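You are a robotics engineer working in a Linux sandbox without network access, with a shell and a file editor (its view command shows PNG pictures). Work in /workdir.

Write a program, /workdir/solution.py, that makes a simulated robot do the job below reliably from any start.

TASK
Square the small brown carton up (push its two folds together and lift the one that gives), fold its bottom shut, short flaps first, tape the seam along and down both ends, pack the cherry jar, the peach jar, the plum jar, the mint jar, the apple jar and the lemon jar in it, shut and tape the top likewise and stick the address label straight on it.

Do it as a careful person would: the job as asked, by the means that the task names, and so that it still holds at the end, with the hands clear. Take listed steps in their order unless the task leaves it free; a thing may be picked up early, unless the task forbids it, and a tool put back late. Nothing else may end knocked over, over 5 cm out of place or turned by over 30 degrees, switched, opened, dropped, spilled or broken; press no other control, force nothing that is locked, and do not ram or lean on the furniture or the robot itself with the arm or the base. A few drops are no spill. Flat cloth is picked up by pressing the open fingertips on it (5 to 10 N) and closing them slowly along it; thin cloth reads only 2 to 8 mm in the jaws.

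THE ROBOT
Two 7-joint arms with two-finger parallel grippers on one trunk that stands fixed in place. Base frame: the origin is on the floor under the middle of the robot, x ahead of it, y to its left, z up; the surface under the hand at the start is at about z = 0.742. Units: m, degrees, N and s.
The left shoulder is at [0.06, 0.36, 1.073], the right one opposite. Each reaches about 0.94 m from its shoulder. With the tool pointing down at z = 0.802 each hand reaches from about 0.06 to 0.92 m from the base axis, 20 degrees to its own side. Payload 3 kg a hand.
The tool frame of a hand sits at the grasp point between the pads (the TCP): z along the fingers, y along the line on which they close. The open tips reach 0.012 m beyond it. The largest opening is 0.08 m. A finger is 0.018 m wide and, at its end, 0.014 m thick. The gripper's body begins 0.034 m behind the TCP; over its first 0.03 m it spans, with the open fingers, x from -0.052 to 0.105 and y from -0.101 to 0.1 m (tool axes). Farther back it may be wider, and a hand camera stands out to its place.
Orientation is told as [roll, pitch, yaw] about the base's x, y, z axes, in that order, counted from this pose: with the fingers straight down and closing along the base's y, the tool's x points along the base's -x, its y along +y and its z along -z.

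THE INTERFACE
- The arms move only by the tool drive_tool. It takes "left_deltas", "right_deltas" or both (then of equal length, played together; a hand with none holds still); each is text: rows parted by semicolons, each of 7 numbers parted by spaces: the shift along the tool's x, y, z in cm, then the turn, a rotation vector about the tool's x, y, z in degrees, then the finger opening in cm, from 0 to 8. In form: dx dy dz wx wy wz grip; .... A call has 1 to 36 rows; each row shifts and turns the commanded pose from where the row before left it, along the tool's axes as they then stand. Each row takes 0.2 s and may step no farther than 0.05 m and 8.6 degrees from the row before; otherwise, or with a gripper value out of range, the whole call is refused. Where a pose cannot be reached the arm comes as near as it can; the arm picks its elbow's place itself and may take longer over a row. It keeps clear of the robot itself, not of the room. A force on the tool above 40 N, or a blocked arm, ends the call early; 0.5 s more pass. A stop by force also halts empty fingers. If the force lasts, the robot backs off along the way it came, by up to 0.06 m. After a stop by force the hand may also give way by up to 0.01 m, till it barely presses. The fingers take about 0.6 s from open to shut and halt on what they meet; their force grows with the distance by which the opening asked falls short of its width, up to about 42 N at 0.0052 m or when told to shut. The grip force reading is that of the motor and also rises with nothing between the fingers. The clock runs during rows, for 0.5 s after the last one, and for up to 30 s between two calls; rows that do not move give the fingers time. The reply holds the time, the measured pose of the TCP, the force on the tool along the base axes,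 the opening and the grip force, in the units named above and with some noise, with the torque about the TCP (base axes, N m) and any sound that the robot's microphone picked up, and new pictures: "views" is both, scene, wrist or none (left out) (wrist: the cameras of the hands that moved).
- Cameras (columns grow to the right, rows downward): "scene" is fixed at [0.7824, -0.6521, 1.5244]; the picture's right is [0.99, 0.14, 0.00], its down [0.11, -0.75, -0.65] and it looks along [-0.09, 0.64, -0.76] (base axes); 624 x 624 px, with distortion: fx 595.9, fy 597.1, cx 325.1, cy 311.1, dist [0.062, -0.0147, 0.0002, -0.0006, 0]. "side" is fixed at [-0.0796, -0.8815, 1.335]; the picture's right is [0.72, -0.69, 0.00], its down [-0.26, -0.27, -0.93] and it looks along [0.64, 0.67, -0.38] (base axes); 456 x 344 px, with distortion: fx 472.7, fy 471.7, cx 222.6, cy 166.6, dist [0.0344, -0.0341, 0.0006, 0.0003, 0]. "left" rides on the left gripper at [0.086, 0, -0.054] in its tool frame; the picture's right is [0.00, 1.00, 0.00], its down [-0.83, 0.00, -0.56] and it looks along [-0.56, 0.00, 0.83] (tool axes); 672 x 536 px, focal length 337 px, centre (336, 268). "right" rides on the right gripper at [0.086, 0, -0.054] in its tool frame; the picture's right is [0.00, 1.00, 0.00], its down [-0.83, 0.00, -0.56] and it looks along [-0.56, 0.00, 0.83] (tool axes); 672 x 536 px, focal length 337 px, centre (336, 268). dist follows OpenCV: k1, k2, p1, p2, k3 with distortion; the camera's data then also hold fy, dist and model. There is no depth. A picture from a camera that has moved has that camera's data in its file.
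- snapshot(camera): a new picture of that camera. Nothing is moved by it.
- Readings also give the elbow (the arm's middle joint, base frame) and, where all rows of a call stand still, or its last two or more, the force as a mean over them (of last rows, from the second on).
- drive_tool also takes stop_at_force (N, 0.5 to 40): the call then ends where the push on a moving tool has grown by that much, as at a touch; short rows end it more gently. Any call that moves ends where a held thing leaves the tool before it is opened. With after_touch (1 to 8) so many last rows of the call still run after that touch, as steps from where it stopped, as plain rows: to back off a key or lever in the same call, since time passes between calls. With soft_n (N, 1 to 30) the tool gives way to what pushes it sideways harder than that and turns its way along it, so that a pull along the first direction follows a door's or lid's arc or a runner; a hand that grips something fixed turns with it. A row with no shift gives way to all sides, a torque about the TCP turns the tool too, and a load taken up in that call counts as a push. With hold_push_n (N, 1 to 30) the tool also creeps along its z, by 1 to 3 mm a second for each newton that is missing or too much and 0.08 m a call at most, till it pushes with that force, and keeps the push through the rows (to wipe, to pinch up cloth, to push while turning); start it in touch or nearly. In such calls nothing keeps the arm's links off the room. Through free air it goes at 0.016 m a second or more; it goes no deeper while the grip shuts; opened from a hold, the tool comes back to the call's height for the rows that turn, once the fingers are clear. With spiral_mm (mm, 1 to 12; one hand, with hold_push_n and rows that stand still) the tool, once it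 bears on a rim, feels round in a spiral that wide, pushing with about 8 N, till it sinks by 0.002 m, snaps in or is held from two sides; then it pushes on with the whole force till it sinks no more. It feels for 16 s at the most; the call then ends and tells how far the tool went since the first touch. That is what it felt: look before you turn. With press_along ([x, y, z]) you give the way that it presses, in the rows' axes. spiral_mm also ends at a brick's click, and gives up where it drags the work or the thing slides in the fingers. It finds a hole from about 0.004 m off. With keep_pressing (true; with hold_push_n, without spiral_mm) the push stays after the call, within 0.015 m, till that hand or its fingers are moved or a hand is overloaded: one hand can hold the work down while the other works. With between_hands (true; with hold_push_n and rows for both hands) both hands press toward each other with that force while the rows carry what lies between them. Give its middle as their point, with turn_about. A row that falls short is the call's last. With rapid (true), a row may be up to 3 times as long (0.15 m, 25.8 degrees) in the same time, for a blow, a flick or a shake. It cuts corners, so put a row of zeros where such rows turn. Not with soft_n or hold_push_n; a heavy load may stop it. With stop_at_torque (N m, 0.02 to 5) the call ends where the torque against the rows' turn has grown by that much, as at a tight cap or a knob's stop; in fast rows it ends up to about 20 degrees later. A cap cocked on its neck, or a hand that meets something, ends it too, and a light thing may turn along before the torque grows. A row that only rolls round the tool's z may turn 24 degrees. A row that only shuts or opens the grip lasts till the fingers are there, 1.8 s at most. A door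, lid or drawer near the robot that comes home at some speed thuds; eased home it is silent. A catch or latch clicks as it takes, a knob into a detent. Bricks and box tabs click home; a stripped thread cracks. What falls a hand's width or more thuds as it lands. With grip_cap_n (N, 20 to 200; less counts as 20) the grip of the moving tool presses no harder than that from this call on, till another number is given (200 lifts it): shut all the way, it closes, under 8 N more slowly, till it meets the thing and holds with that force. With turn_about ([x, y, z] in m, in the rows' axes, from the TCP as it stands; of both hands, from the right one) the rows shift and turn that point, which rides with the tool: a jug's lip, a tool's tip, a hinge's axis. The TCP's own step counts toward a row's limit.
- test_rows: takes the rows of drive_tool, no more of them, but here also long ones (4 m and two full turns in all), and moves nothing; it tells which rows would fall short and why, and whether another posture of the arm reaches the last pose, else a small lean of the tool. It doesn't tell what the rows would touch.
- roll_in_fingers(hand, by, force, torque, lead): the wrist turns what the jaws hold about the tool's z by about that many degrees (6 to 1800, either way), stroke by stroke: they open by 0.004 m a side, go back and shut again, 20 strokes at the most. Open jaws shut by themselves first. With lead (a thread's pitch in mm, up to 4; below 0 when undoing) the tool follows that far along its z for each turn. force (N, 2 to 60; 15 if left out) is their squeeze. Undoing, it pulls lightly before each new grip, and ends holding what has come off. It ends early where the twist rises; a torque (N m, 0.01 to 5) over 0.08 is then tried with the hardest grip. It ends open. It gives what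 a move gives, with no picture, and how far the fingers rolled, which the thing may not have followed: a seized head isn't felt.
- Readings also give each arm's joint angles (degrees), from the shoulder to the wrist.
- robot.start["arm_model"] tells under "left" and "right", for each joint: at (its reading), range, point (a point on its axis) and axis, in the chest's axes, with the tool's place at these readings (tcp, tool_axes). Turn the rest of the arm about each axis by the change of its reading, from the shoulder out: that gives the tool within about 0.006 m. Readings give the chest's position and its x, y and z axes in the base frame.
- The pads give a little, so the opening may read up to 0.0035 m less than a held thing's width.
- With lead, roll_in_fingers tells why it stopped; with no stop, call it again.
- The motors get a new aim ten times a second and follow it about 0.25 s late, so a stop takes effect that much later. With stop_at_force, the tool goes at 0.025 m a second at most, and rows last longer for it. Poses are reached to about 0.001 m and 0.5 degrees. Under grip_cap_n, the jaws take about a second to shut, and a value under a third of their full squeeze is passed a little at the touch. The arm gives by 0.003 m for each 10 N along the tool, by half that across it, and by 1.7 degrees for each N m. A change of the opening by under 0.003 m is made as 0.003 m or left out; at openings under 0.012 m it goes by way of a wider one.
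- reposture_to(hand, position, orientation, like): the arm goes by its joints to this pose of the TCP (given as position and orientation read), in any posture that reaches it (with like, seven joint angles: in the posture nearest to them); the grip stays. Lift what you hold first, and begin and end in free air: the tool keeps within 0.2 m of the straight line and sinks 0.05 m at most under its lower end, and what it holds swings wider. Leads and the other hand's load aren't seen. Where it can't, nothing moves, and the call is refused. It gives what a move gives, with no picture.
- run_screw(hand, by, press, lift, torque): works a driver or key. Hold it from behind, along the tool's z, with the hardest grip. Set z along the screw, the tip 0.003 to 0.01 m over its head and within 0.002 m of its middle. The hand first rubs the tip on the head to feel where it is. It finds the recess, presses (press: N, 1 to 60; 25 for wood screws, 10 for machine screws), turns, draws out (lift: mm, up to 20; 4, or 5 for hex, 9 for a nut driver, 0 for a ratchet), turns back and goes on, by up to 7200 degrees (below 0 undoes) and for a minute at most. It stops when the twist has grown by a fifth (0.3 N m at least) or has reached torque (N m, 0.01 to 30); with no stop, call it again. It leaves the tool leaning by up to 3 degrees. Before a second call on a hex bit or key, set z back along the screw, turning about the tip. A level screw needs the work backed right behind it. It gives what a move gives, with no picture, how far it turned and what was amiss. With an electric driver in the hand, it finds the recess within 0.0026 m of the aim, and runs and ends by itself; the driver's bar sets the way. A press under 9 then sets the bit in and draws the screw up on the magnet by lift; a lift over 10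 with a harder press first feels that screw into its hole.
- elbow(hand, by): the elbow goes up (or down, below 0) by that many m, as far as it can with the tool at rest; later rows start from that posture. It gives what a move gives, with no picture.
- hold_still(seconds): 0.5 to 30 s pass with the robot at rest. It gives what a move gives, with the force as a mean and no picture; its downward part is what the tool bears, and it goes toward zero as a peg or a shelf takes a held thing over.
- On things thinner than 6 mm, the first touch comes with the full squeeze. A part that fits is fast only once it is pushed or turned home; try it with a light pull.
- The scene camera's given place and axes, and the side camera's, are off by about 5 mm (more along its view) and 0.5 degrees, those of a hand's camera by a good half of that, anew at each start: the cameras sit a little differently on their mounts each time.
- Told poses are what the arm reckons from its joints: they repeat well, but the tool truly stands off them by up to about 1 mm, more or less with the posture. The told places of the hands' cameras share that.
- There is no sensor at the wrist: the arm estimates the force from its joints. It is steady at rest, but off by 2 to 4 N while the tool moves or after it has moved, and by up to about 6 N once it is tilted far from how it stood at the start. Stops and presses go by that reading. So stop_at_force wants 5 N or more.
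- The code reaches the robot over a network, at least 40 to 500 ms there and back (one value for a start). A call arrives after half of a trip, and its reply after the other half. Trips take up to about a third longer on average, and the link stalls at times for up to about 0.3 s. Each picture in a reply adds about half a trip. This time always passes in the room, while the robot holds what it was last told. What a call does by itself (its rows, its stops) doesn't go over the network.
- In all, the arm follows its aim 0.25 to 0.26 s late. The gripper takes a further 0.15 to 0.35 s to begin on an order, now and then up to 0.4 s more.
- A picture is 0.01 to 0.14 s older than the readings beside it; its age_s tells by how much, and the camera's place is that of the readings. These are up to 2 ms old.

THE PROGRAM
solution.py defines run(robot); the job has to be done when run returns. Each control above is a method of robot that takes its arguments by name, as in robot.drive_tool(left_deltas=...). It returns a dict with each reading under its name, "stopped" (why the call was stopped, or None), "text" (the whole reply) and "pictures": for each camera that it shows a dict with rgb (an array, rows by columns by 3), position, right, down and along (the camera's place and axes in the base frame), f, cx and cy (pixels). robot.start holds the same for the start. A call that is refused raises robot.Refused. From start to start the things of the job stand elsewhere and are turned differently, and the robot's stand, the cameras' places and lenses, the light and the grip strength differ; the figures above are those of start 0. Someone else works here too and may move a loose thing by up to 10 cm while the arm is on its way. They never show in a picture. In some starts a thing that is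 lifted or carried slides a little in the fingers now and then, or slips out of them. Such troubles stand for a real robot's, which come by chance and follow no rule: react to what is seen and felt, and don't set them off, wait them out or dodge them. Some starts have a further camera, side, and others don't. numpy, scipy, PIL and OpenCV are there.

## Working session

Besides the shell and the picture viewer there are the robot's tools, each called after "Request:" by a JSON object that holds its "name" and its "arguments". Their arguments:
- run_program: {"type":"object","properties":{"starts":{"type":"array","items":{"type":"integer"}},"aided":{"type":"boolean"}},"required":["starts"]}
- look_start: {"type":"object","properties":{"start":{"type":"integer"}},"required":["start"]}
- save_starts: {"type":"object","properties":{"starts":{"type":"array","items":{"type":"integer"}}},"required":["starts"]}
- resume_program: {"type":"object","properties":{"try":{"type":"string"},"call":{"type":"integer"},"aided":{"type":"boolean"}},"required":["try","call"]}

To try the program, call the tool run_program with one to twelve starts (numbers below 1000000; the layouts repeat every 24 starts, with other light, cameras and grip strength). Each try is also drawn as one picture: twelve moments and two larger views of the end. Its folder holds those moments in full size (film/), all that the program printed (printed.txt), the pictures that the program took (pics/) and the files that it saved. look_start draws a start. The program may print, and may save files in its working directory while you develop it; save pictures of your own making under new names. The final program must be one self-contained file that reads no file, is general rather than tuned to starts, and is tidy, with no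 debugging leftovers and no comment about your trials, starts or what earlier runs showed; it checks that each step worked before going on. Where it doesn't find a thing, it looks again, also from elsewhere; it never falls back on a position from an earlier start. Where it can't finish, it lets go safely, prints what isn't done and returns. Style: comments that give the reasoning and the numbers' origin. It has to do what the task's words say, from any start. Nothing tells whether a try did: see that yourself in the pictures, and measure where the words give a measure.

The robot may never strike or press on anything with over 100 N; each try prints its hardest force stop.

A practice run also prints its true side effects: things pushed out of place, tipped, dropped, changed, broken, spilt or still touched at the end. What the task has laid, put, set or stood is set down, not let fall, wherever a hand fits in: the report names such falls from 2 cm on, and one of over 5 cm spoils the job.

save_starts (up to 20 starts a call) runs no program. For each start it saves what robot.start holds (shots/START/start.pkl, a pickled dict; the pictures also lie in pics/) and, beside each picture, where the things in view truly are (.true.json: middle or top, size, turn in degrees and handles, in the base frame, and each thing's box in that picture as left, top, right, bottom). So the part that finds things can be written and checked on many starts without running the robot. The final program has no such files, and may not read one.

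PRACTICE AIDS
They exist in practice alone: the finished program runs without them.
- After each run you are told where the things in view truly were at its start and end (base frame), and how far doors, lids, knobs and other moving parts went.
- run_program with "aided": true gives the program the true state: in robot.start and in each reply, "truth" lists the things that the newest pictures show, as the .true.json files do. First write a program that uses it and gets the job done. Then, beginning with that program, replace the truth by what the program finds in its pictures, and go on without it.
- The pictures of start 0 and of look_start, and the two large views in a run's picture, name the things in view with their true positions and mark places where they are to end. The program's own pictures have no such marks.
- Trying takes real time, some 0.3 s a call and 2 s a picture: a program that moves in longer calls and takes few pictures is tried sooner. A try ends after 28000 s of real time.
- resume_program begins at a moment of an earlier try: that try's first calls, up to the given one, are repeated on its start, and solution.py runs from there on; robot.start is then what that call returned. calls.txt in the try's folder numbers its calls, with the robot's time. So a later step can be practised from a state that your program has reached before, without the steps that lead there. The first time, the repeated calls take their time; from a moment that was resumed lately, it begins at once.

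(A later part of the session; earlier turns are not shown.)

View /workdir/v/m.png

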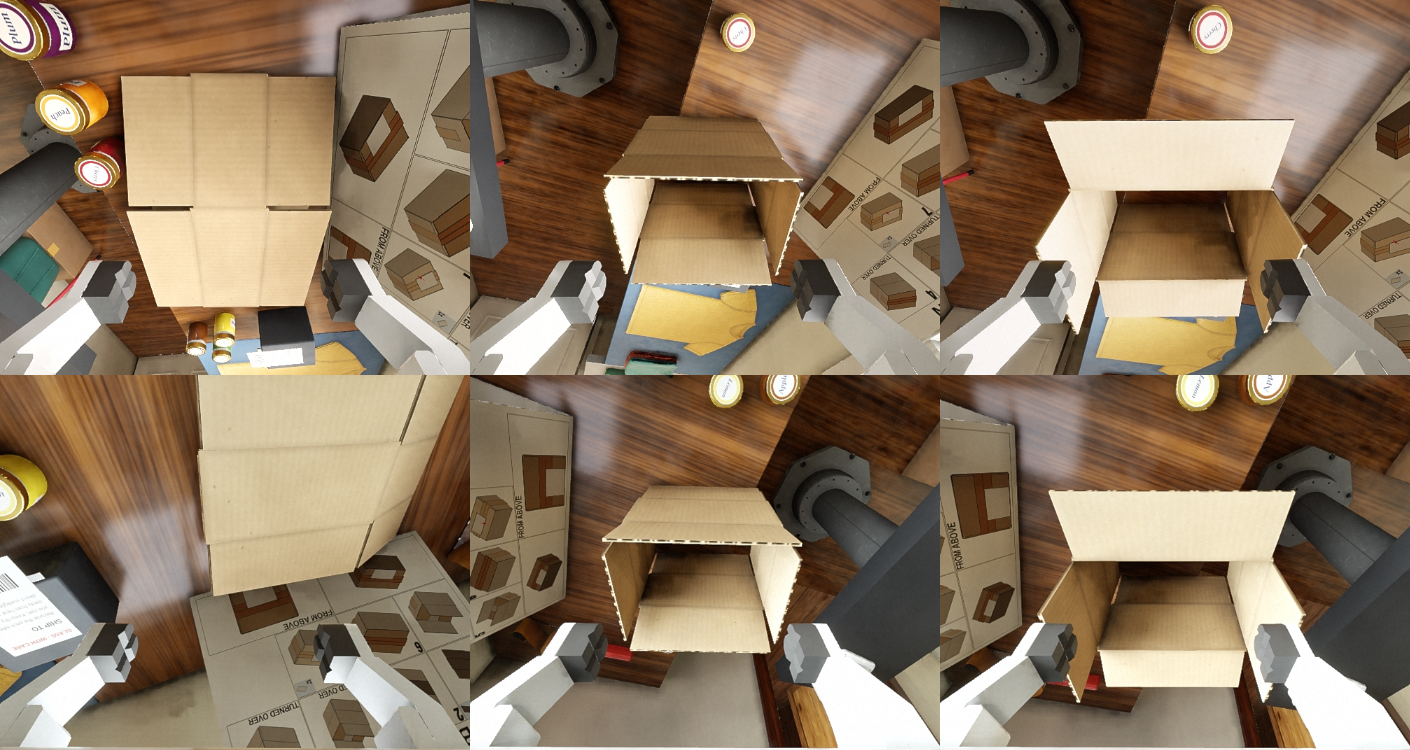

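```bash
cd /workdir
./mk 5
```

```text
(no output)
```

Request:
{"name": "run_program", "arguments": {"starts": [147,151,153], "aided": true}}

```text
start 147: the program ran to its end; ended at 430 s after 255 calls; force stops 0; side effects: none; picture: runs/099_start147/film.png
truly, at the start (base frame, m): small brown carton middle [0.699, 0.082, 0.744], turned -97.0 degrees; cherry jar middle [0.6, 0.291, 0.77], turned -119.0 degrees; small brown carton inside top [0.659, 0.087, 0.82], turned -97.0 degrees; peach jar middle [0.722, 0.243, 0.77], turned -94.0 degrees; plum jar middle [0.849, 0.288, 0.77], turned -115.0 degrees; mint jar middle [0.641, -0.232, 0.77], turned 66.0 degrees; apple jar middle [0.932, -0.306, 0.77], turned -37.0 degrees; lemon jar middle [0.775, -0.238, 0.77], turned 177.0 degrees; address label middle [0.731, -0.343, 0.817], turned -95.0 degrees; small brown carton right bottom flap middle [0.596, -0.086, 0.746], turned to -0.0 degrees (shut 90.0, open 0.0); small brown carton right wall middle [0.676, -0.097, 0.746], turned to 2.0 degrees (shut 90.0, open 0.0); small brown carton back bottom flap middle [0.596, -0.056, 0.753], turned to 0.0 degrees (shut 90.0, open 0.0); small brown carton back wall middle [0.679, -0.067, 0.753], turned to 178.0 degrees (shut 90.0, open 0.0); label feeder middle [0.757, -0.346, 0.779], turned -95.0 degrees; small brown carton right top flap middle [0.755, -0.107, 0.746], turned to -0.0 degrees (shut 90.0, open 0.0); small brown carton back top flap middle [0.763, -0.077, 0.753], turned to 0.0 degrees (shut 90.0, open 0.0)
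truly, at the end (base frame, m): small brown carton middle [0.639, -0.051, 0.863], turned 20.0 degrees; cherry jar middle [0.589, 0.299, 0.77], turned -118.0 degrees; small brown carton inside top [0.612, 0.021, 0.903], turned 20.0 degrees; peach jar middle [0.59, 0.369, 0.77], turned -46.0 degrees; plum jar middle [0.849, 0.288, 0.77], turned -115.0 degrees; mint jar middle [0.589, -0.232, 0.77], turned 82.0 degrees; apple jar middle [0.587, -0.302, 0.77], turned 86.0 degrees; lemon jar middle [0.775, -0.238, 0.77], turned 177.0 degrees; address label middle [0.732, -0.343, 0.817], turned -96.0 degrees; small brown carton back bottom flap middle [0.6, 0.058, 0.909], turned to 90.2 degrees (shut 90.0, open 0.0); small brown carton front bottom flap middle [0.625, -0.015, 0.909], turned to 90.2 degrees (shut 90.0, open 0.0); small brown carton back wall middle [0.587, 0.094, 0.863], turned to 90.6 degrees (shut 90.0, open 0.0); small brown carton right bottom flap middle [0.677, 0.046, 0.905], turned to 89.9 degrees (shut 90.0, open 0.0); small brown carton left bottom flap middle [0.548, -0.002, 0.905], turned to 89.9 degrees (shut 90.0, open 0.0); small brown carton right wall middle [0.713, 0.059, 0.863], turned to 89.4 degrees (shut 90.0, open 0.0); small brown carton left wall middle [0.512, -0.015, 0.863], turned to 89.4 degrees (shut 90.0, open 0.0)
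truly, parts that move: small brown carton right bottom flap turns from 90 (shut) to 0 (open) degrees: -0 at the start, -0 to 109.6 on the way, 89.9 at the end; small brown carton right wall turns from 90 (shut) to 0 (open) degrees: 2 at the start, 2 to 135 on the way, 89.4 at the end; small brown carton back bottom flap turns from 90 (shut) to 0 (open) degrees: 0 at the start, -149.9 to 90.3 on the way, 90.2 at the end; small brown carton back wall turns from 90 (shut) to 0 (open) degrees: 178 at the start, 45 to 178 on the way, 90.6 at the end; small brown carton right top flap turns from 90 (shut) to 0 (open) degrees: -0 at the start, -0 to 0.6 on the way, 0.6 at the end; small brown carton back top flap turns from 90 (shut) to 0 (open) degrees: 0 at the start, 0 to 0.3 on the way, 0.3 at the end; small brown carton left wall turns from 90 (shut) to 0 (open) degrees: 2 at the start, 2 to 135 on the way, 89.4 at the end; small brown carton left bottom flap turns from 90 (shut) to 0 (open) degrees: 0 at the start, 0 to 109.2 on the way, 89.9 at the end

start 151: the program ran to its end; ended at 290 s after 175 calls; force stops 1, the hardest at 48 N; side effects: gift carton left bottom is still touched; gift carton right bottom is still touched; picture: runs/099_start151/film.png
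truly, at the start (base frame, m): small brown carton middle [0.744, 0.189, 0.744], turned -99.0 degrees; cherry jar middle [0.65, 0.376, 0.77], turned -99.0 degrees; small brown carton inside top [0.705, 0.195, 0.82], turned -99.0 degrees; peach jar middle [0.729, 0.355, 0.77], turned -123.0 degrees; plum jar middle [0.819, 0.377, 0.77], turned 93.0 degrees; mint jar middle [0.9, -0.191, 0.77], turned 174.0 degrees; apple jar middle [0.666, -0.093, 0.77], turned -64.0 degrees; lemon jar middle [0.687, -0.248, 0.77], turned 103.0 degrees; address label middle [0.767, -0.25, 0.817], turned -87.0 degrees; small brown carton left bottom flap middle [0.67, 0.231, 0.75], turned to 0.0 degrees (shut 90.0, open 0.0); small brown carton front bottom flap middle [0.661, 0.202, 0.744], turned to 0.0 degrees (shut 90.0, open 0.0); small brown carton left wall middle [0.749, 0.218, 0.75], turned to 2.0 degrees (shut 90.0, open 0.0); small brown carton right bottom flap middle [0.636, 0.024, 0.746], turned to -0.0 degrees (shut 90.0, open 0.0); label feeder middle [0.793, -0.249, 0.779], turned -87.0 degrees; small brown carton back bottom flap middle [0.637, 0.054, 0.753], turned to 0.0 degrees (shut 90.0, open 0.0)
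truly, at the end (base frame, m): small brown carton middle [0.653, -0.051, 0.863], turned 19.0 degrees; cherry jar middle [0.591, 0.223, 0.77], turned -115.0 degrees; small brown carton inside top [0.627, 0.022, 0.903], turned 19.0 degrees; peach jar middle [0.591, 0.293, 0.77], turned -168.0 degrees; plum jar middle [0.591, 0.364, 0.77], turned 84.0 degrees; mint jar middle [0.642, -0.287, 0.77], turned 140.0 degrees; apple jar middle [0.591, -0.237, 0.77], turned -75.0 degrees; lemon jar middle [0.662, -0.206, 0.77], turned 84.0 degrees; address label middle [0.767, -0.25, 0.817], turned -87.0 degrees; small brown carton left bottom flap middle [0.553, 0.0, 0.912], turned to 79.6 degrees (shut 90.0, open 0.0); small brown carton right bottom flap middle [0.687, 0.038, 0.912], turned to 79.7 degrees (shut 90.0, open 0.0); small brown carton left wall middle [0.519, -0.016, 0.863], turned to 96.1 degrees (shut 90.0, open 0.0); small brown carton right wall middle [0.721, 0.054, 0.863], turned to 96.1 degrees (shut 90.0, open 0.0); small brown carton back wall middle [0.587, 0.088, 0.863], turned to 83.9 degrees (shut 90.0, open 0.0); small brown carton back bottom flap middle [0.575, 0.124, 0.914], turned to -82.0 degrees (shut 90.0, open 0.0); small brown carton front bottom flap middle [0.665, -0.087, 0.914], turned to -82.1 degrees (shut 90.0, open 0.0)
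truly, parts that move: small brown carton left bottom flap turns from 90 (shut) to 0 (open) degrees: 0 at the start, 0 to 79.7 on the way, 79.6 at the end; small brown carton front bottom flap turns from 90 (shut) to 0 (open) degrees: 0 at the start, -149.2 to 0.1 on the way, -82.1 at the end; small brown carton left wall turns from 90 (shut) to 0 (open) degrees: 2 at the start, 2 to 135 on the way, 96.1 at the end; small brown carton right bottom flap turns from 90 (shut) to 0 (open) degrees: -0 at the start, -0 to 79.8 on the way, 79.7 at the end; small brown carton back bottom flap turns from 90 (shut) to 0 (open) degrees: 0 at the start, -149.1 to 0 on the way, -82 at the end; small brown carton left top flap turns from 90 (shut) to 0 (open) degrees: 0 at the start, 0 to 0 on the way, 0 at the end; small brown carton right top flap turns from 90 (shut) to 0 (open) degrees: -0 at the start, -0 to 0.7 on the way, 0.7 at the end; small brown carton back wall turns from 90 (shut) to 0 (open) degrees: 178 at the start, 45 to 178 on the way, 83.9 at the end

start 153: the program ran to its end; ended at 452 s after 226 calls; force stops 0; side effects: none; picture: runs/099_start153/film.png
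truly, at the start (base frame, m): small brown carton middle [0.648, 0.099, 0.744], turned -93.0 degrees; cherry jar middle [0.59, 0.268, 0.77], turned -58.0 degrees; small brown carton inside top [0.608, 0.101, 0.82], turned -93.0 degrees; peach jar middle [0.663, 0.275, 0.77], turned -178.0 degrees; plum jar middle [0.792, 0.257, 0.77], turned -112.0 degrees; mint jar middle [0.653, -0.222, 0.77], turned 56.0 degrees; apple jar middle [0.621, -0.304, 0.77], turned -119.0 degrees; lemon jar middle [0.728, -0.206, 0.77], turned 11.0 degrees; address label middle [0.754, -0.35, 0.817], turned -89.0 degrees; small brown carton right bottom flap middle [0.56, -0.077, 0.746], turned to -0.0 degrees (shut 90.0, open 0.0); small brown carton back bottom flap middle [0.557, -0.046, 0.753], turned to 0.0 degrees (shut 90.0, open 0.0); small brown carton right wall middle [0.639, -0.081, 0.746], turned to 2.0 degrees (shut 90.0, open 0.0); small brown carton back wall middle [0.641, -0.05, 0.753], turned to 178.0 degrees (shut 90.0, open 0.0); small brown carton left bottom flap middle [0.57, 0.133, 0.75], turned to 0.0 degrees (shut 90.0, open 0.0); small brown carton right top flap middle [0.719, -0.084, 0.746], turned to -0.0 degrees (shut 90.0, open 0.0); small brown carton back top flap middle [0.725, -0.054, 0.753], turned to 0.0 degrees (shut 90.0, open 0.0)
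truly, at the end (base frame, m): small brown carton middle [0.646, -0.056, 0.863], turned 18.0 degrees; cherry jar middle [0.592, 0.325, 0.77], turned -52.0 degrees; small brown carton inside top [0.622, 0.017, 0.903], turned 18.0 degrees; peach jar middle [0.592, 0.475, 0.77], turned -120.0 degrees; plum jar middle [0.792, 0.257, 0.77], turned -112.0 degrees; mint jar middle [0.591, -0.365, 0.77], turned 65.0 degrees; apple jar middle [0.621, -0.304, 0.77], turned -119.0 degrees; lemon jar middle [0.728, -0.206, 0.77], turned 11.0 degrees; address label middle [0.754, -0.35, 0.817], turned -89.0 degrees; small brown carton back bottom flap middle [0.613, 0.055, 0.909], turned to 90.2 degrees (shut 90.0, open 0.0); small brown carton front bottom flap middle [0.634, -0.019, 0.909], turned to 90.2 degrees (shut 90.0, open 0.0); small brown carton back wall middle [0.601, 0.091, 0.863], turned to 91.3 degrees (shut 90.0, open 0.0); small brown carton right bottom flap middle [0.688, 0.04, 0.905], turned to 89.9 degrees (shut 90.0, open 0.0); small brown carton left bottom flap middle [0.558, -0.004, 0.905], turned to 89.9 degrees (shut 90.0, open 0.0); small brown carton right wall middle [0.725, 0.051, 0.863], turned to 88.7 degrees (shut 90.0, open 0.0); small brown carton left wall middle [0.522, -0.015, 0.863], turned to 88.7 degrees (shut 90.0, open 0.0)
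truly, parts that move: small brown carton right bottom flap turns from 90 (shut) to 0 (open) degrees: -0 at the start, -0 to 109.3 on the way, 89.9 at the end; small brown carton back bottom flap turns from 90 (shut) to 0 (open) degrees: 0 at the start, -150.7 to 90.3 on the way, 90.2 at the end; small brown carton right wall turns from 90 (shut) to 0 (open) degrees: 2 at the start, 2 to 135 on the way, 88.7 at the end; small brown carton back wall turns from 90 (shut) to 0 (open) degrees: 178 at the start, 45 to 178 on the way, 91.3 at the end; small brown carton left bottom flap turns from 90 (shut) to 0 (open) degrees: 0 at the start, 0 to 109.3 on the way, 89.9 at the end; small brown carton right top flap turns from 90 (shut) to 0 (open) degrees: -0 at the start, -0 to 0.8 on the way, 0.8 at the end; small brown carton back top flap turns from 90 (shut) to 0 (open) degrees: 0 at the start, -0.1 to 1.2 on the way, -0.1 at the end; small brown carton left top flap turns from 90 (shut) to 0 (open) degrees: 0 at the start, -1.3 to 0 on the way, -1.3 at the end
```

```bash
cd /workdir; W=215 ./L 099_start151 awk '/== STEP 2/,0'
```

```text
awk: cmd. line:1: /==
awk: cmd. line:1:  ^ unterminated regexp
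```

```bash
cd /workdir; awk '/== STEP 2/,0' runs/099_start151/log.txt | cut -c1-215; grep "room" runs/099_start151/log.txt | cut -c1-100
```

```text
== STEP 2 stand it bottom up (call 133, t 196)
134 withdraw:974  |r 0.705,-0.052,0.982 lag 0.1,0.2,-0.3 F 2,2,2 g79.5/0 q15,30,10,92,10,51,26 
135 withdraw:976 RP |r 0.520,-0.360,1.070 lag -0.1,-0.3,0.2 F 1,2,-1 g79.5/0 q1,-15,-1,135,-0,60,0 
136 stand_bottom_up:1350 RP |l 0.590,0.155,0.977 lag -0.2,-0.1,0.3 F 1,1,3 g79.5/0 q28,12,-3,118,-17,56,-64 
137 stand_bottom_up:1351  |l 0.590,0.155,0.836 lag -0.1,-0.1,-0.2 F 0,-1,4 g79.5/0 q40,26,-12,133,-135,46,70 
138 stand_bottom_up:1352  |l 0.639,0.147,0.836 lag -0.5,0.0,-0.2 F 1,-0,3 g79.5/0 q38,30,-12,124,-134,42,68 
139 pinch_flap:1396  |l 0.639,0.147,0.837 lag -0.3,0.0,0.8 F 0,-0,4 g3.5/28 q38,30,-12,124,-135,43,68 
140 stand_bottom_up:1364  |l 0.598,0.076,1.038 lag 0.5,0.4,0.4 F -0,2,0 g3.5/27 q38,20,-14,94,12,80,22 
141 stand_bottom_up:1364  |l 0.590,0.063,0.987 lag -0.0,0.7,0.4 F -1,1,1 g3.5/27 q39,21,-14,101,17,70,37 
142 stand_bottom_up:1366  |l 0.590,0.063,0.966 lag -0.1,0.4,2.1 F -1,1,4 g3.5/28 q38,23,-14,102,17,67,37 
143 stand_bottom_up:1376  |l 0.587,0.072,0.965 lag 0.3,0.2,-0.0 F 1,1,0 g3.5/27 q36,18,-12,110,25,59,28 
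144 stand_bottom_up:1378 RP |r 0.572,-0.095,1.044 lag 0.7,-1.2,-0.4 F 1,-0,-2 g79.5/0 q6,15,19,102,10,78,-0 
145 stand_bottom_up:1379  |r 0.561,-0.065,0.964 lag 0.6,0.7,-0.2 F -0,1,-1 g65.5/0 q8,21,19,106,10,67,1 
146 pinch_flap:1396  |r 0.560,-0.067,0.963 lag -0.2,-1.1,-1.3 F -2,-1,-1 g4.3/22 q9,21,19,107,9,68,2 
147 stand_bottom_up:1382  |l 0.482,0.057,0.964 lag 3.8,-0.4,2.4 F 13,-5,0 g3.5/26 q36,2,-5,135,41,42,17 |r 0.662,-0.043,0.959 lag -5.3,4.4,-2.1 F -13,4,-1 g3.5/24 q9,41,18,77,11,78,-3 
148 stand_bottom_up:1385  |l 0.478,0.048,0.964 lag 5.1,1.6,2.4 F 15,-1,1 g3.5/28 q36,2,-5,136,41,41,19 |r 0.667,-0.034,0.958 lag -6.2,3.3,-3.3 F -16,3,-2 g3.8/26 q10,43,18,74,10,80,-2 
149 stand_bottom_up:1385  |l 0.477,0.045,0.964 lag 6.1,2.3,2.8 F 16,0,1 g3.8/28 q37,2,-4,136,41,40,19 |r 0.669,-0.030,0.959 lag -5.8,2.6,-2.7 F -17,1,-2 g4.1/27 q10,44,18,72,10,80,-2 
150 stand_bottom_up:1385  |l 0.476,0.042,0.964 lag 6.0,2.3,2.8 F 15,2,2 g4.6/28 q37,2,-4,136,41,40,19 |r 0.670,-0.027,0.959 lag -5.6,2.2,-2.9 F -17,0,-1 g4.6/28 q10,44,18,71,10,81,-2 
151 stand_bottom_up:1388  |l 0.476,0.042,0.964 lag 6.0,2.2,2.7 F 15,2,2 g4.6/28 q37,2,-4,135,42,40,19 |r 0.670,-0.027,0.959 lag -5.5,2.3,-2.8 F -17,0,-2 g4.6/27 q10,44,18,71,10,81,-2 
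152 stand_bottom_up:1389  |l 0.519,0.089,0.963 lag -0.4,-0.8,1.1 F 1,-4,1 g3.5/22 q32,6,-8,130,39,47,13 |r 0.626,-0.078,0.960 lag 0.0,2.1,-1.1 F -3,6,-0 g3.5/28 q5,31,18,93,13,73,-6 
153 stand_bottom_up:1390  |l 0.520,0.086,0.964 lag -0.4,-0.3,0.9 F 2,-2,1 g3.5/23 q33,6,-8,129,34,48,19 |r 0.624,-0.075,0.963 lag -0.6,1.6,-0.3 F -1,3,-2 g3.2/27 q7,30,18,93,10,73,-3 
154 stand_bottom_up:1392  |r 0.625,-0.076,0.963 lag -0.1,-0.0,-0.0 F 1,1,-2 g40.3/0 q7,30,18,93,10,73,-3 
155 stand_bottom_up:1392  |l 0.520,0.086,0.964 lag -0.4,0.0,0.8 F 1,1,0 g40.3/0 q33,6,-8,129,33,48,20 
156 stand_bottom_up:1393  |l 0.507,0.124,1.034 lag -0.3,0.5,1.0 F -0,0,0 g40.3/0 q31,-4,-9,131,27,57,23 |r 0.638,-0.114,1.032 lag -0.1,-0.2,-1.3 F 0,1,-2 g40.3/0 q4,27,17,88,10,82,-5 
    TRUTH box 0.6150 0.0175 0.8630 psi 18.9 age 0 ctn [0.64, -0.055, 0.863] y19.0 t90 lebo 0 frbo -11 lewa 90 ribo -0 babo -10 bawa 90 riwa 90 frto 1
    cherr 0.591,0.223,0.770 peach 0.591,0.293,0.770 plum  0.591,0.364,0.770 mint  0.642,-0.287,0.770 apple 0.591,-0.237,0.770 lemon 0.662,-0.206,0.770 addre 0.767,-0.250,0.817 y-87.0 t0 red t 0.734,0.477,0.771 y2.0 
== STEP 3 spread the long bottom flaps (call 157, t 261)
158 flank:982 RP |l 0.566,0.151,1.069 lag -0.4,-0.2,0.0 F -1,1,2 g40.3/0 q30,0,-8,119,0,61,-48 
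159 flank:982 RP |r 0.661,-0.112,1.068 lag -0.4,-0.3,-0.5 F -0,2,-2 g40.3/0 q21,18,2,94,-1,68,-87 
160 side_views:1079  |l 0.569,0.142,1.139 lag -0.1,0.2,0.1 F -1,1,2 g80.0/0 q30,-1,-7,110,-0,71,-47 |r 0.658,-0.103,1.139 lag -0.2,-0.4,0.1 F 2,1,-0 g80.0/0 q21,17,3,86,-1,77,-86 
  LOC look_at_open_box:1092 rim_outline 0.6148 0.0187 18.6 [11.3 -0.7] share 0.98
163 splay:1406  |l 0.596,0.073,0.981 lag -0.2,-0.1,0.3 F -1,2,2 g31.6/0 q30,12,-4,120,19,38,-58 |r 0.633,-0.035,0.981 lag 0.3,-0.1,0.1 F 0,2,1 g31.0/0 q19,23,8,101,15,54,-90 
164 splay:1407  |l 0.577,0.130,0.870 lag -0.1,1.0,0.2 F -1,4,4 g0.0/0 q33,21,-9,124,5,36,-51 |r 0.653,-0.094,0.871 lag 1.0,-2.1,1.2 F 1,-1,1 g0.0/14 q24,32,0,104,-0,44,-84 
165 splay:1408  |l 0.577,0.131,1.032 lag 0.2,-0.2,-0.1 F 1,0,1 g0.0/0 q32,5,-9,118,1,57,-48 |r 0.653,-0.094,1.032 lag 0.2,-0.2,-0.2 F 0,-0,-1 g0.0/14 q23,19,2,98,-0,62,-84 
166 side_views:1079  |l 0.573,0.142,1.059 lag -0.2,-0.1,0.7 F -0,1,3 g79.8/0 q32,2,-9,118,0,60,-49 |r 0.656,-0.104,1.059 lag 0.1,0.2,0.3 F 2,0,-1 g80.0/0 q22,18,1,96,-0,66,-85 
  LOC find_box:1068 top_outline 0.6147 0.0188 18.7 [-83.1 -81.   -1.6] share 0.71
      TRUTH box 0.6140 0.0185 0.8630 psi 18.9 age 0 ctn [0.639, -0.054, 0.863] y19.0 t90 lebo 0 frbo -82 lewa 90 ribo -0 babo -82 bawa 90 riwa 90
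    TRUTH box 0.6140 0.0185 0.8630 psi 18.9 age 0 ctn [0.639, -0.054, 0.863] y19.0 t90 lebo 0 frbo -82 lewa 90 ribo -0 babo -82 bawa 90 riwa 90
    cherr 0.591,0.223,0.770 peach 0.591,0.293,0.770 plum  0.591,0.364,0.770 mint  0.642,-0.287,0.770 apple 0.591,-0.237,0.770 lemon 0.662,-0.206,0.770 addre 0.767,-0.250,0.817 y-87.0 t0 red t 0.734,0.477,0.771 y2.0 
== STEP 4 fold the bottom shut (call 170, t 279)
171 fold_shut:1419 RP |r 0.479,-0.034,1.071 lag 0.0,-0.1,0.2 F 2,2,3 g80.0/0 q16,-9,20,132,14,44,8 
172 fold_shut:1420 RP |l 0.748,0.075,1.071 lag 0.1,0.1,0.2 F -0,1,1 g79.8/0 q-4,33,32,80,-4,59,-138 
173 fold_shut:1421  |l 0.748,0.075,0.971 lag -0.1,-0.4,0.3 F -1,0,1 g54.8/0 q-4,39,30,87,-6,47,-139 |r 0.478,-0.034,0.972 lag -0.4,0.1,0.5 F -0,1,2 g55.1/0 q17,0,20,138,12,30,7 
174 fold_shut:1422  |l 0.677,0.035,0.929 lag 6.2,2.5,24.8 F 4,2,3 g0.0/35 q0,42,31,84,-4,64,-133 |r 0.560,0.005,0.929 lag 1.0,-0.6,25.0 F 1,2,5 g0.0/0 q21,18,15,125,-3,22,18 STOP stopped in row 13 (right hand): the 
== TROUBLE stopped in row 13 (right hand): the force on the tool passed its limit at 48 N (the readings are from after th ['<lambda>:1846', 'fold_shut:1422', 'both:602', 'together:623', 'note:596']
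    TRUTH box 0.6200 0.0190 0.8635 psi 19.1 age 0 ctn [0.652, -0.051, 0.863] y19.0 t90 lebo 80 frbo -82 lewa 96 ribo 80 babo -82 rito 1 bawa 84 riwa 96
    cherr 0.591,0.223,0.770 peach 0.591,0.293,0.770 plum  0.591,0.364,0.770 mint  0.642,-0.287,0.770 apple 0.591,-0.237,0.770 lemon 0.662,-0.206,0.770 addre 0.767,-0.250,0.817 y-87.0 t0 red t 0.734,0.477,0.771 y2.0 
  LOC read_room:1013 lying_outline 0.7324 0.1156 -9.0 [] share 0.58
  LOC read_room:1014 gun_outline 0.7332 0.4779 1.2 [0.016] share 0.80
  LOC read_room:1015 label_outline 0.7662 -0.2492 2.6 [] share 0.97
  LOC read_room:1016 leaflet_outline 0.8813 0.1193 -0.2 [] share 0.81
    room 0.546 -0.32664480511764005 0.6933551948823609 work [ 0.614  0.02  20.   ] mounts [ 0.0034 -
```

```bash
cd /workdir; for s in 147 153; do awk '/== STEP 3/,/== STEP 5/' runs/099_start$s/log.txt | grep -E "fold_shut:14(19|2[0-3])|LOC|TRUTH" | cut -c1-215; echo; done; python3 fake.py -v s4, 7 2>&1 | head -12
```

```text
  LOC look_at_open_box:1092 rim_outline 0.6123 0.0176 18.7 [11.4 -0.6] share 0.93
  LOC find_box:1068 top_outline 0.6118 0.0169 18.5 [-86.  -80.5   0.5] share 0.73
      TRUTH box 0.6120 0.0185 0.8630 psi 18.9 age 0 ctn [0.637, -0.055, 0.863] y19.0 t90 ribo -0 riwa 90 babo -83 bawa 90 lewa 90 lebo 0 frbo -82
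    TRUTH box 0.6120 0.0185 0.8630 psi 18.9 age 0 ctn [0.637, -0.055, 0.863] y19.0 t90 ribo -0 riwa 90 babo -83 bawa 90 lewa 90 lebo 0 frbo -82
149 fold_shut:1419 RP |r 0.475,-0.033,1.071 lag -0.3,-0.3,-0.1 F 2,0,1 g80.0/0 q17,-10,19,132,14,44,8 
150 fold_shut:1420 RP |l 0.745,0.071,1.071 lag -0.3,0.1,-0.3 F -1,1,-1 g80.0/0 q-4,33,33,81,-4,58,-138 
151 fold_shut:1421  |l 0.746,0.070,0.972 lag 0.2,-0.5,0.2 F 0,-1,0 g32.8/0 q-4,39,31,87,-6,47,-138 |r 0.475,-0.033,0.971 lag -0.3,-0.4,-0.2 F 1,-2,1 g33.0/0 q18,0,20,139,13,29,7 
152 fold_shut:1422  |l 0.668,0.032,0.907 lag 0.8,-0.4,2.3 F 1,1,6 g0.0/23 q-0,44,32,86,-4,62,-133 |r 0.557,0.003,0.907 lag 0.1,1.0,2.6 F 0,-0,5 g0.0/0 q19,20,17,125,-6,19,19 
153 fold_shut:1423  |l 0.702,0.043,1.065 lag 0.5,0.6,-0.5 F -0,2,-2 g0.0/22 q-4,32,35,82,-3,66,-134 |r 0.523,-0.010,1.064 lag 0.8,-0.5,0.4 F 2,-0,-0 g0.0/0 q14,-1,22,125,8,42,11 
  LOC find_box:1068 top_outline 0.6108 0.0150 19.0 [-85.9 -80.2   0.3] share 0.73
      TRUTH box 0.6110 0.0165 0.8630 psi 19.4 age 0 ctn [0.636, -0.056, 0.863] y19.0 t90 ribo 61 riwa 90 babo -82 bawa 90 lewa 90 lebo 61 frbo -82
  LOC find_box:1068 top_outline 0.6116 0.0171 19.7 [ 90.  -85.    0.2] share 1.00
      TRUTH box 0.6125 0.0155 0.8630 psi 19.5 age 0 ctn [0.638, -0.057, 0.863] y19.0 t90 ribo 90 riwa 90 babo 90 bawa 90 lewa 90 lebo 90 frbo -82
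  LOC find_box:1068 top_outline 0.6124 0.0218 20.2 [87.6 90.  -0. ] share 0.96
      TRUTH box 0.6115 0.0220 0.8630 psi 20.2 age 0 ctn [0.638, -0.05, 0.863] y20.0 t90 ribo 90 riwa 89 babo 90 bawa 91 lewa 89 lebo 90 frbo 90
    TRUTH box 0.6115 0.0220 0.8630 psi 20.2 age 0 ctn [0.638, -0.05, 0.863] y20.0 t90 ribo 90 riwa 89 babo 90 bawa 91 lewa 89 lebo 90 frbo 90

  LOC look_at_open_box:1092 rim_outline 0.6108 0.0155 17.0 [11.2 -0.2] share 0.90
  LOC find_box:1068 top_outline 0.6079 0.0166 17.0 [-82.1 -80.1   0. ] share 0.77
      TRUTH box 0.6105 0.0170 0.8630 psi 16.8 age 0 ctn [0.633, -0.056, 0.863] y17.0 t90 ribo 0 babo -84 riwa 90 bawa 90 lebo 0 lewa 90 frbo -82
    TRUTH box 0.6105 0.0170 0.8630 psi 16.8 age 0 ctn [0.633, -0.056, 0.863] y17.0 t90 ribo 0 babo -84 riwa 90 bawa 90 lebo 0 lewa 90 frbo -82
126 fold_shut:1419 RP |r 0.470,-0.029,1.071 lag -0.1,0.1,0.0 F 2,1,-0 g80.1/0 q12,-10,25,133,15,45,10 
127 fold_shut:1420 RP |l 0.743,0.067,1.071 lag -0.1,-0.2,-0.4 F 2,1,0 g80.1/0 q-5,34,33,81,-5,59,-139 
128 fold_shut:1421  |l 0.743,0.067,0.972 lag 0.0,-0.4,0.5 F 2,-1,0 g0.0/16 q-4,39,32,87,-7,47,-140 |r 0.470,-0.030,0.972 lag 0.2,-0.1,0.2 F 1,0,1 g0.0/18 q12,-0,26,139,12,29,11 
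129 fold_shut:1422  |l 0.664,0.030,0.907 lag 0.5,-0.4,2.3 F 2,0,4 g0.0/16 q-0,44,32,86,-5,62,-134 |r 0.553,0.004,0.906 lag 0.4,0.5,2.3 F -1,1,4 g0.0/18 q15,20,20,126,-11,19,25 
130 fold_shut:1423  |l 0.699,0.040,1.065 lag 0.8,0.1,0.1 F 2,-0,-1 g0.0/16 q-4,33,35,82,-3,66,-134 |r 0.518,-0.008,1.064 lag 0.3,-0.5,0.4 F 0,1,-0 g0.0/19 q9,-1,28,125,8,42,13 
  LOC find_box:1068 top_outline 0.6062 0.0145 17.2 [-81.7 -79.7   0.2] share 0.75
      TRUTH box 0.6090 0.0155 0.8630 psi 17.2 age 0 ctn [0.632, -0.058, 0.863] y17.0 t90 ribo 61 babo -84 riwa 90 bawa 90 lebo 61 lewa 90 frbo -82
  LOC find_box:1068 top_outline 0.6186 0.0161 17.5 [ 90.  -85.6   6.8] share 1.00
      TRUTH box 0.6110 0.0145 0.8630 psi 18.9 age 7 ctn [0.635, -0.062, 0.863] y17.0 t90 ribo 90 babo 90 bawa 91 lebo 90 bato -0 lewa 89 frbo -82
  LOC find_box:1068 top_outline 0.6224 0.0175 17.9 [86.8 86.5  0.1] share 0.97
      TRUTH box 0.6215 0.0180 0.8630 psi 18.0 age 0 ctn [0.644, -0.055, 0.863] y18.0 t90 ribo 90 babo 90 riwa 89 bawa 91 lebo 90 lewa 89 frbo 90
    TRUTH box 0.6215 0.0180 0.8630 psi 18.0 age 0 ctn [0.644, -0.055, 0.863] y18.0 t90 ribo 90 babo 90 riwa 89 bawa 91 lebo 90 lewa 89 frbo 90

LAYOUT 7 work [ 0.613  0.02  20.   ] flat [ 0.732  0.115 -9.239] wall 0.690 gun [0.733 0.478 0.907] label [ 0.766 -0.25   2.627]
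   grip lemon (-16, -0.008) yaw 175 free 0.0161
   grip mint (24, 0.004) yaw -19 free 0.0035
   parked ch 0.65,0.38>0.59,0.23 pe 0.73,0.36>0.59,0.30 pl 0.82,0.38>0.59,0.37 mi 0.90,-0.19>0.64,-0.28 ap 0.67,-0.09>0.59,-0.23 le 0.69,-0.25>0.66,-0.21
  stand_bottom_up:1382 lr arms 6 l[37,2,-6,136,40,42,17] r[19,40,3,76,20,80,-8]
  fold_shut:1419 r REPOST arms 42 wall 260 lenv 251 renv 250 r[1,-10,35,132,18,46,3]
  fold_shut:1420 l REPOST arms 41 wall 249 lenv 233 renv 296 l[-5,32,32,82,-4,58,-137]
  fold_shut:1421 lr arms 129 wall 247 lenv 180 renv 216 l[-4,38,31,89,-6,46,-138] r[1,1,37,138,13,30,6]
  fold_shut:1422 lr arms 32 wall 250 lenv 144 renv 161 l[0,43,31,87,-4,61,-132] r[9,22,26,125,-14,20,23]
  fold_shut:1423 lr arms 32 wall 258 lenv 144 renv 161 l[-3,32,34,83,-2,65,-133] r[0,0,36,124,8,42,9]
  side_views:1079 lr arms 51 wall 256 lenv 251 renv 250 l[0,2,24,118,-1,60,-46] r[-7,22,35,95,-13,67,-78]
  fold_shut:1430 lr arms 126 wall 239 lenv 245 renv 243 l[0,-15,13,141,43,44,-86] r[-7,25,38,98,-6,60,-79]
```

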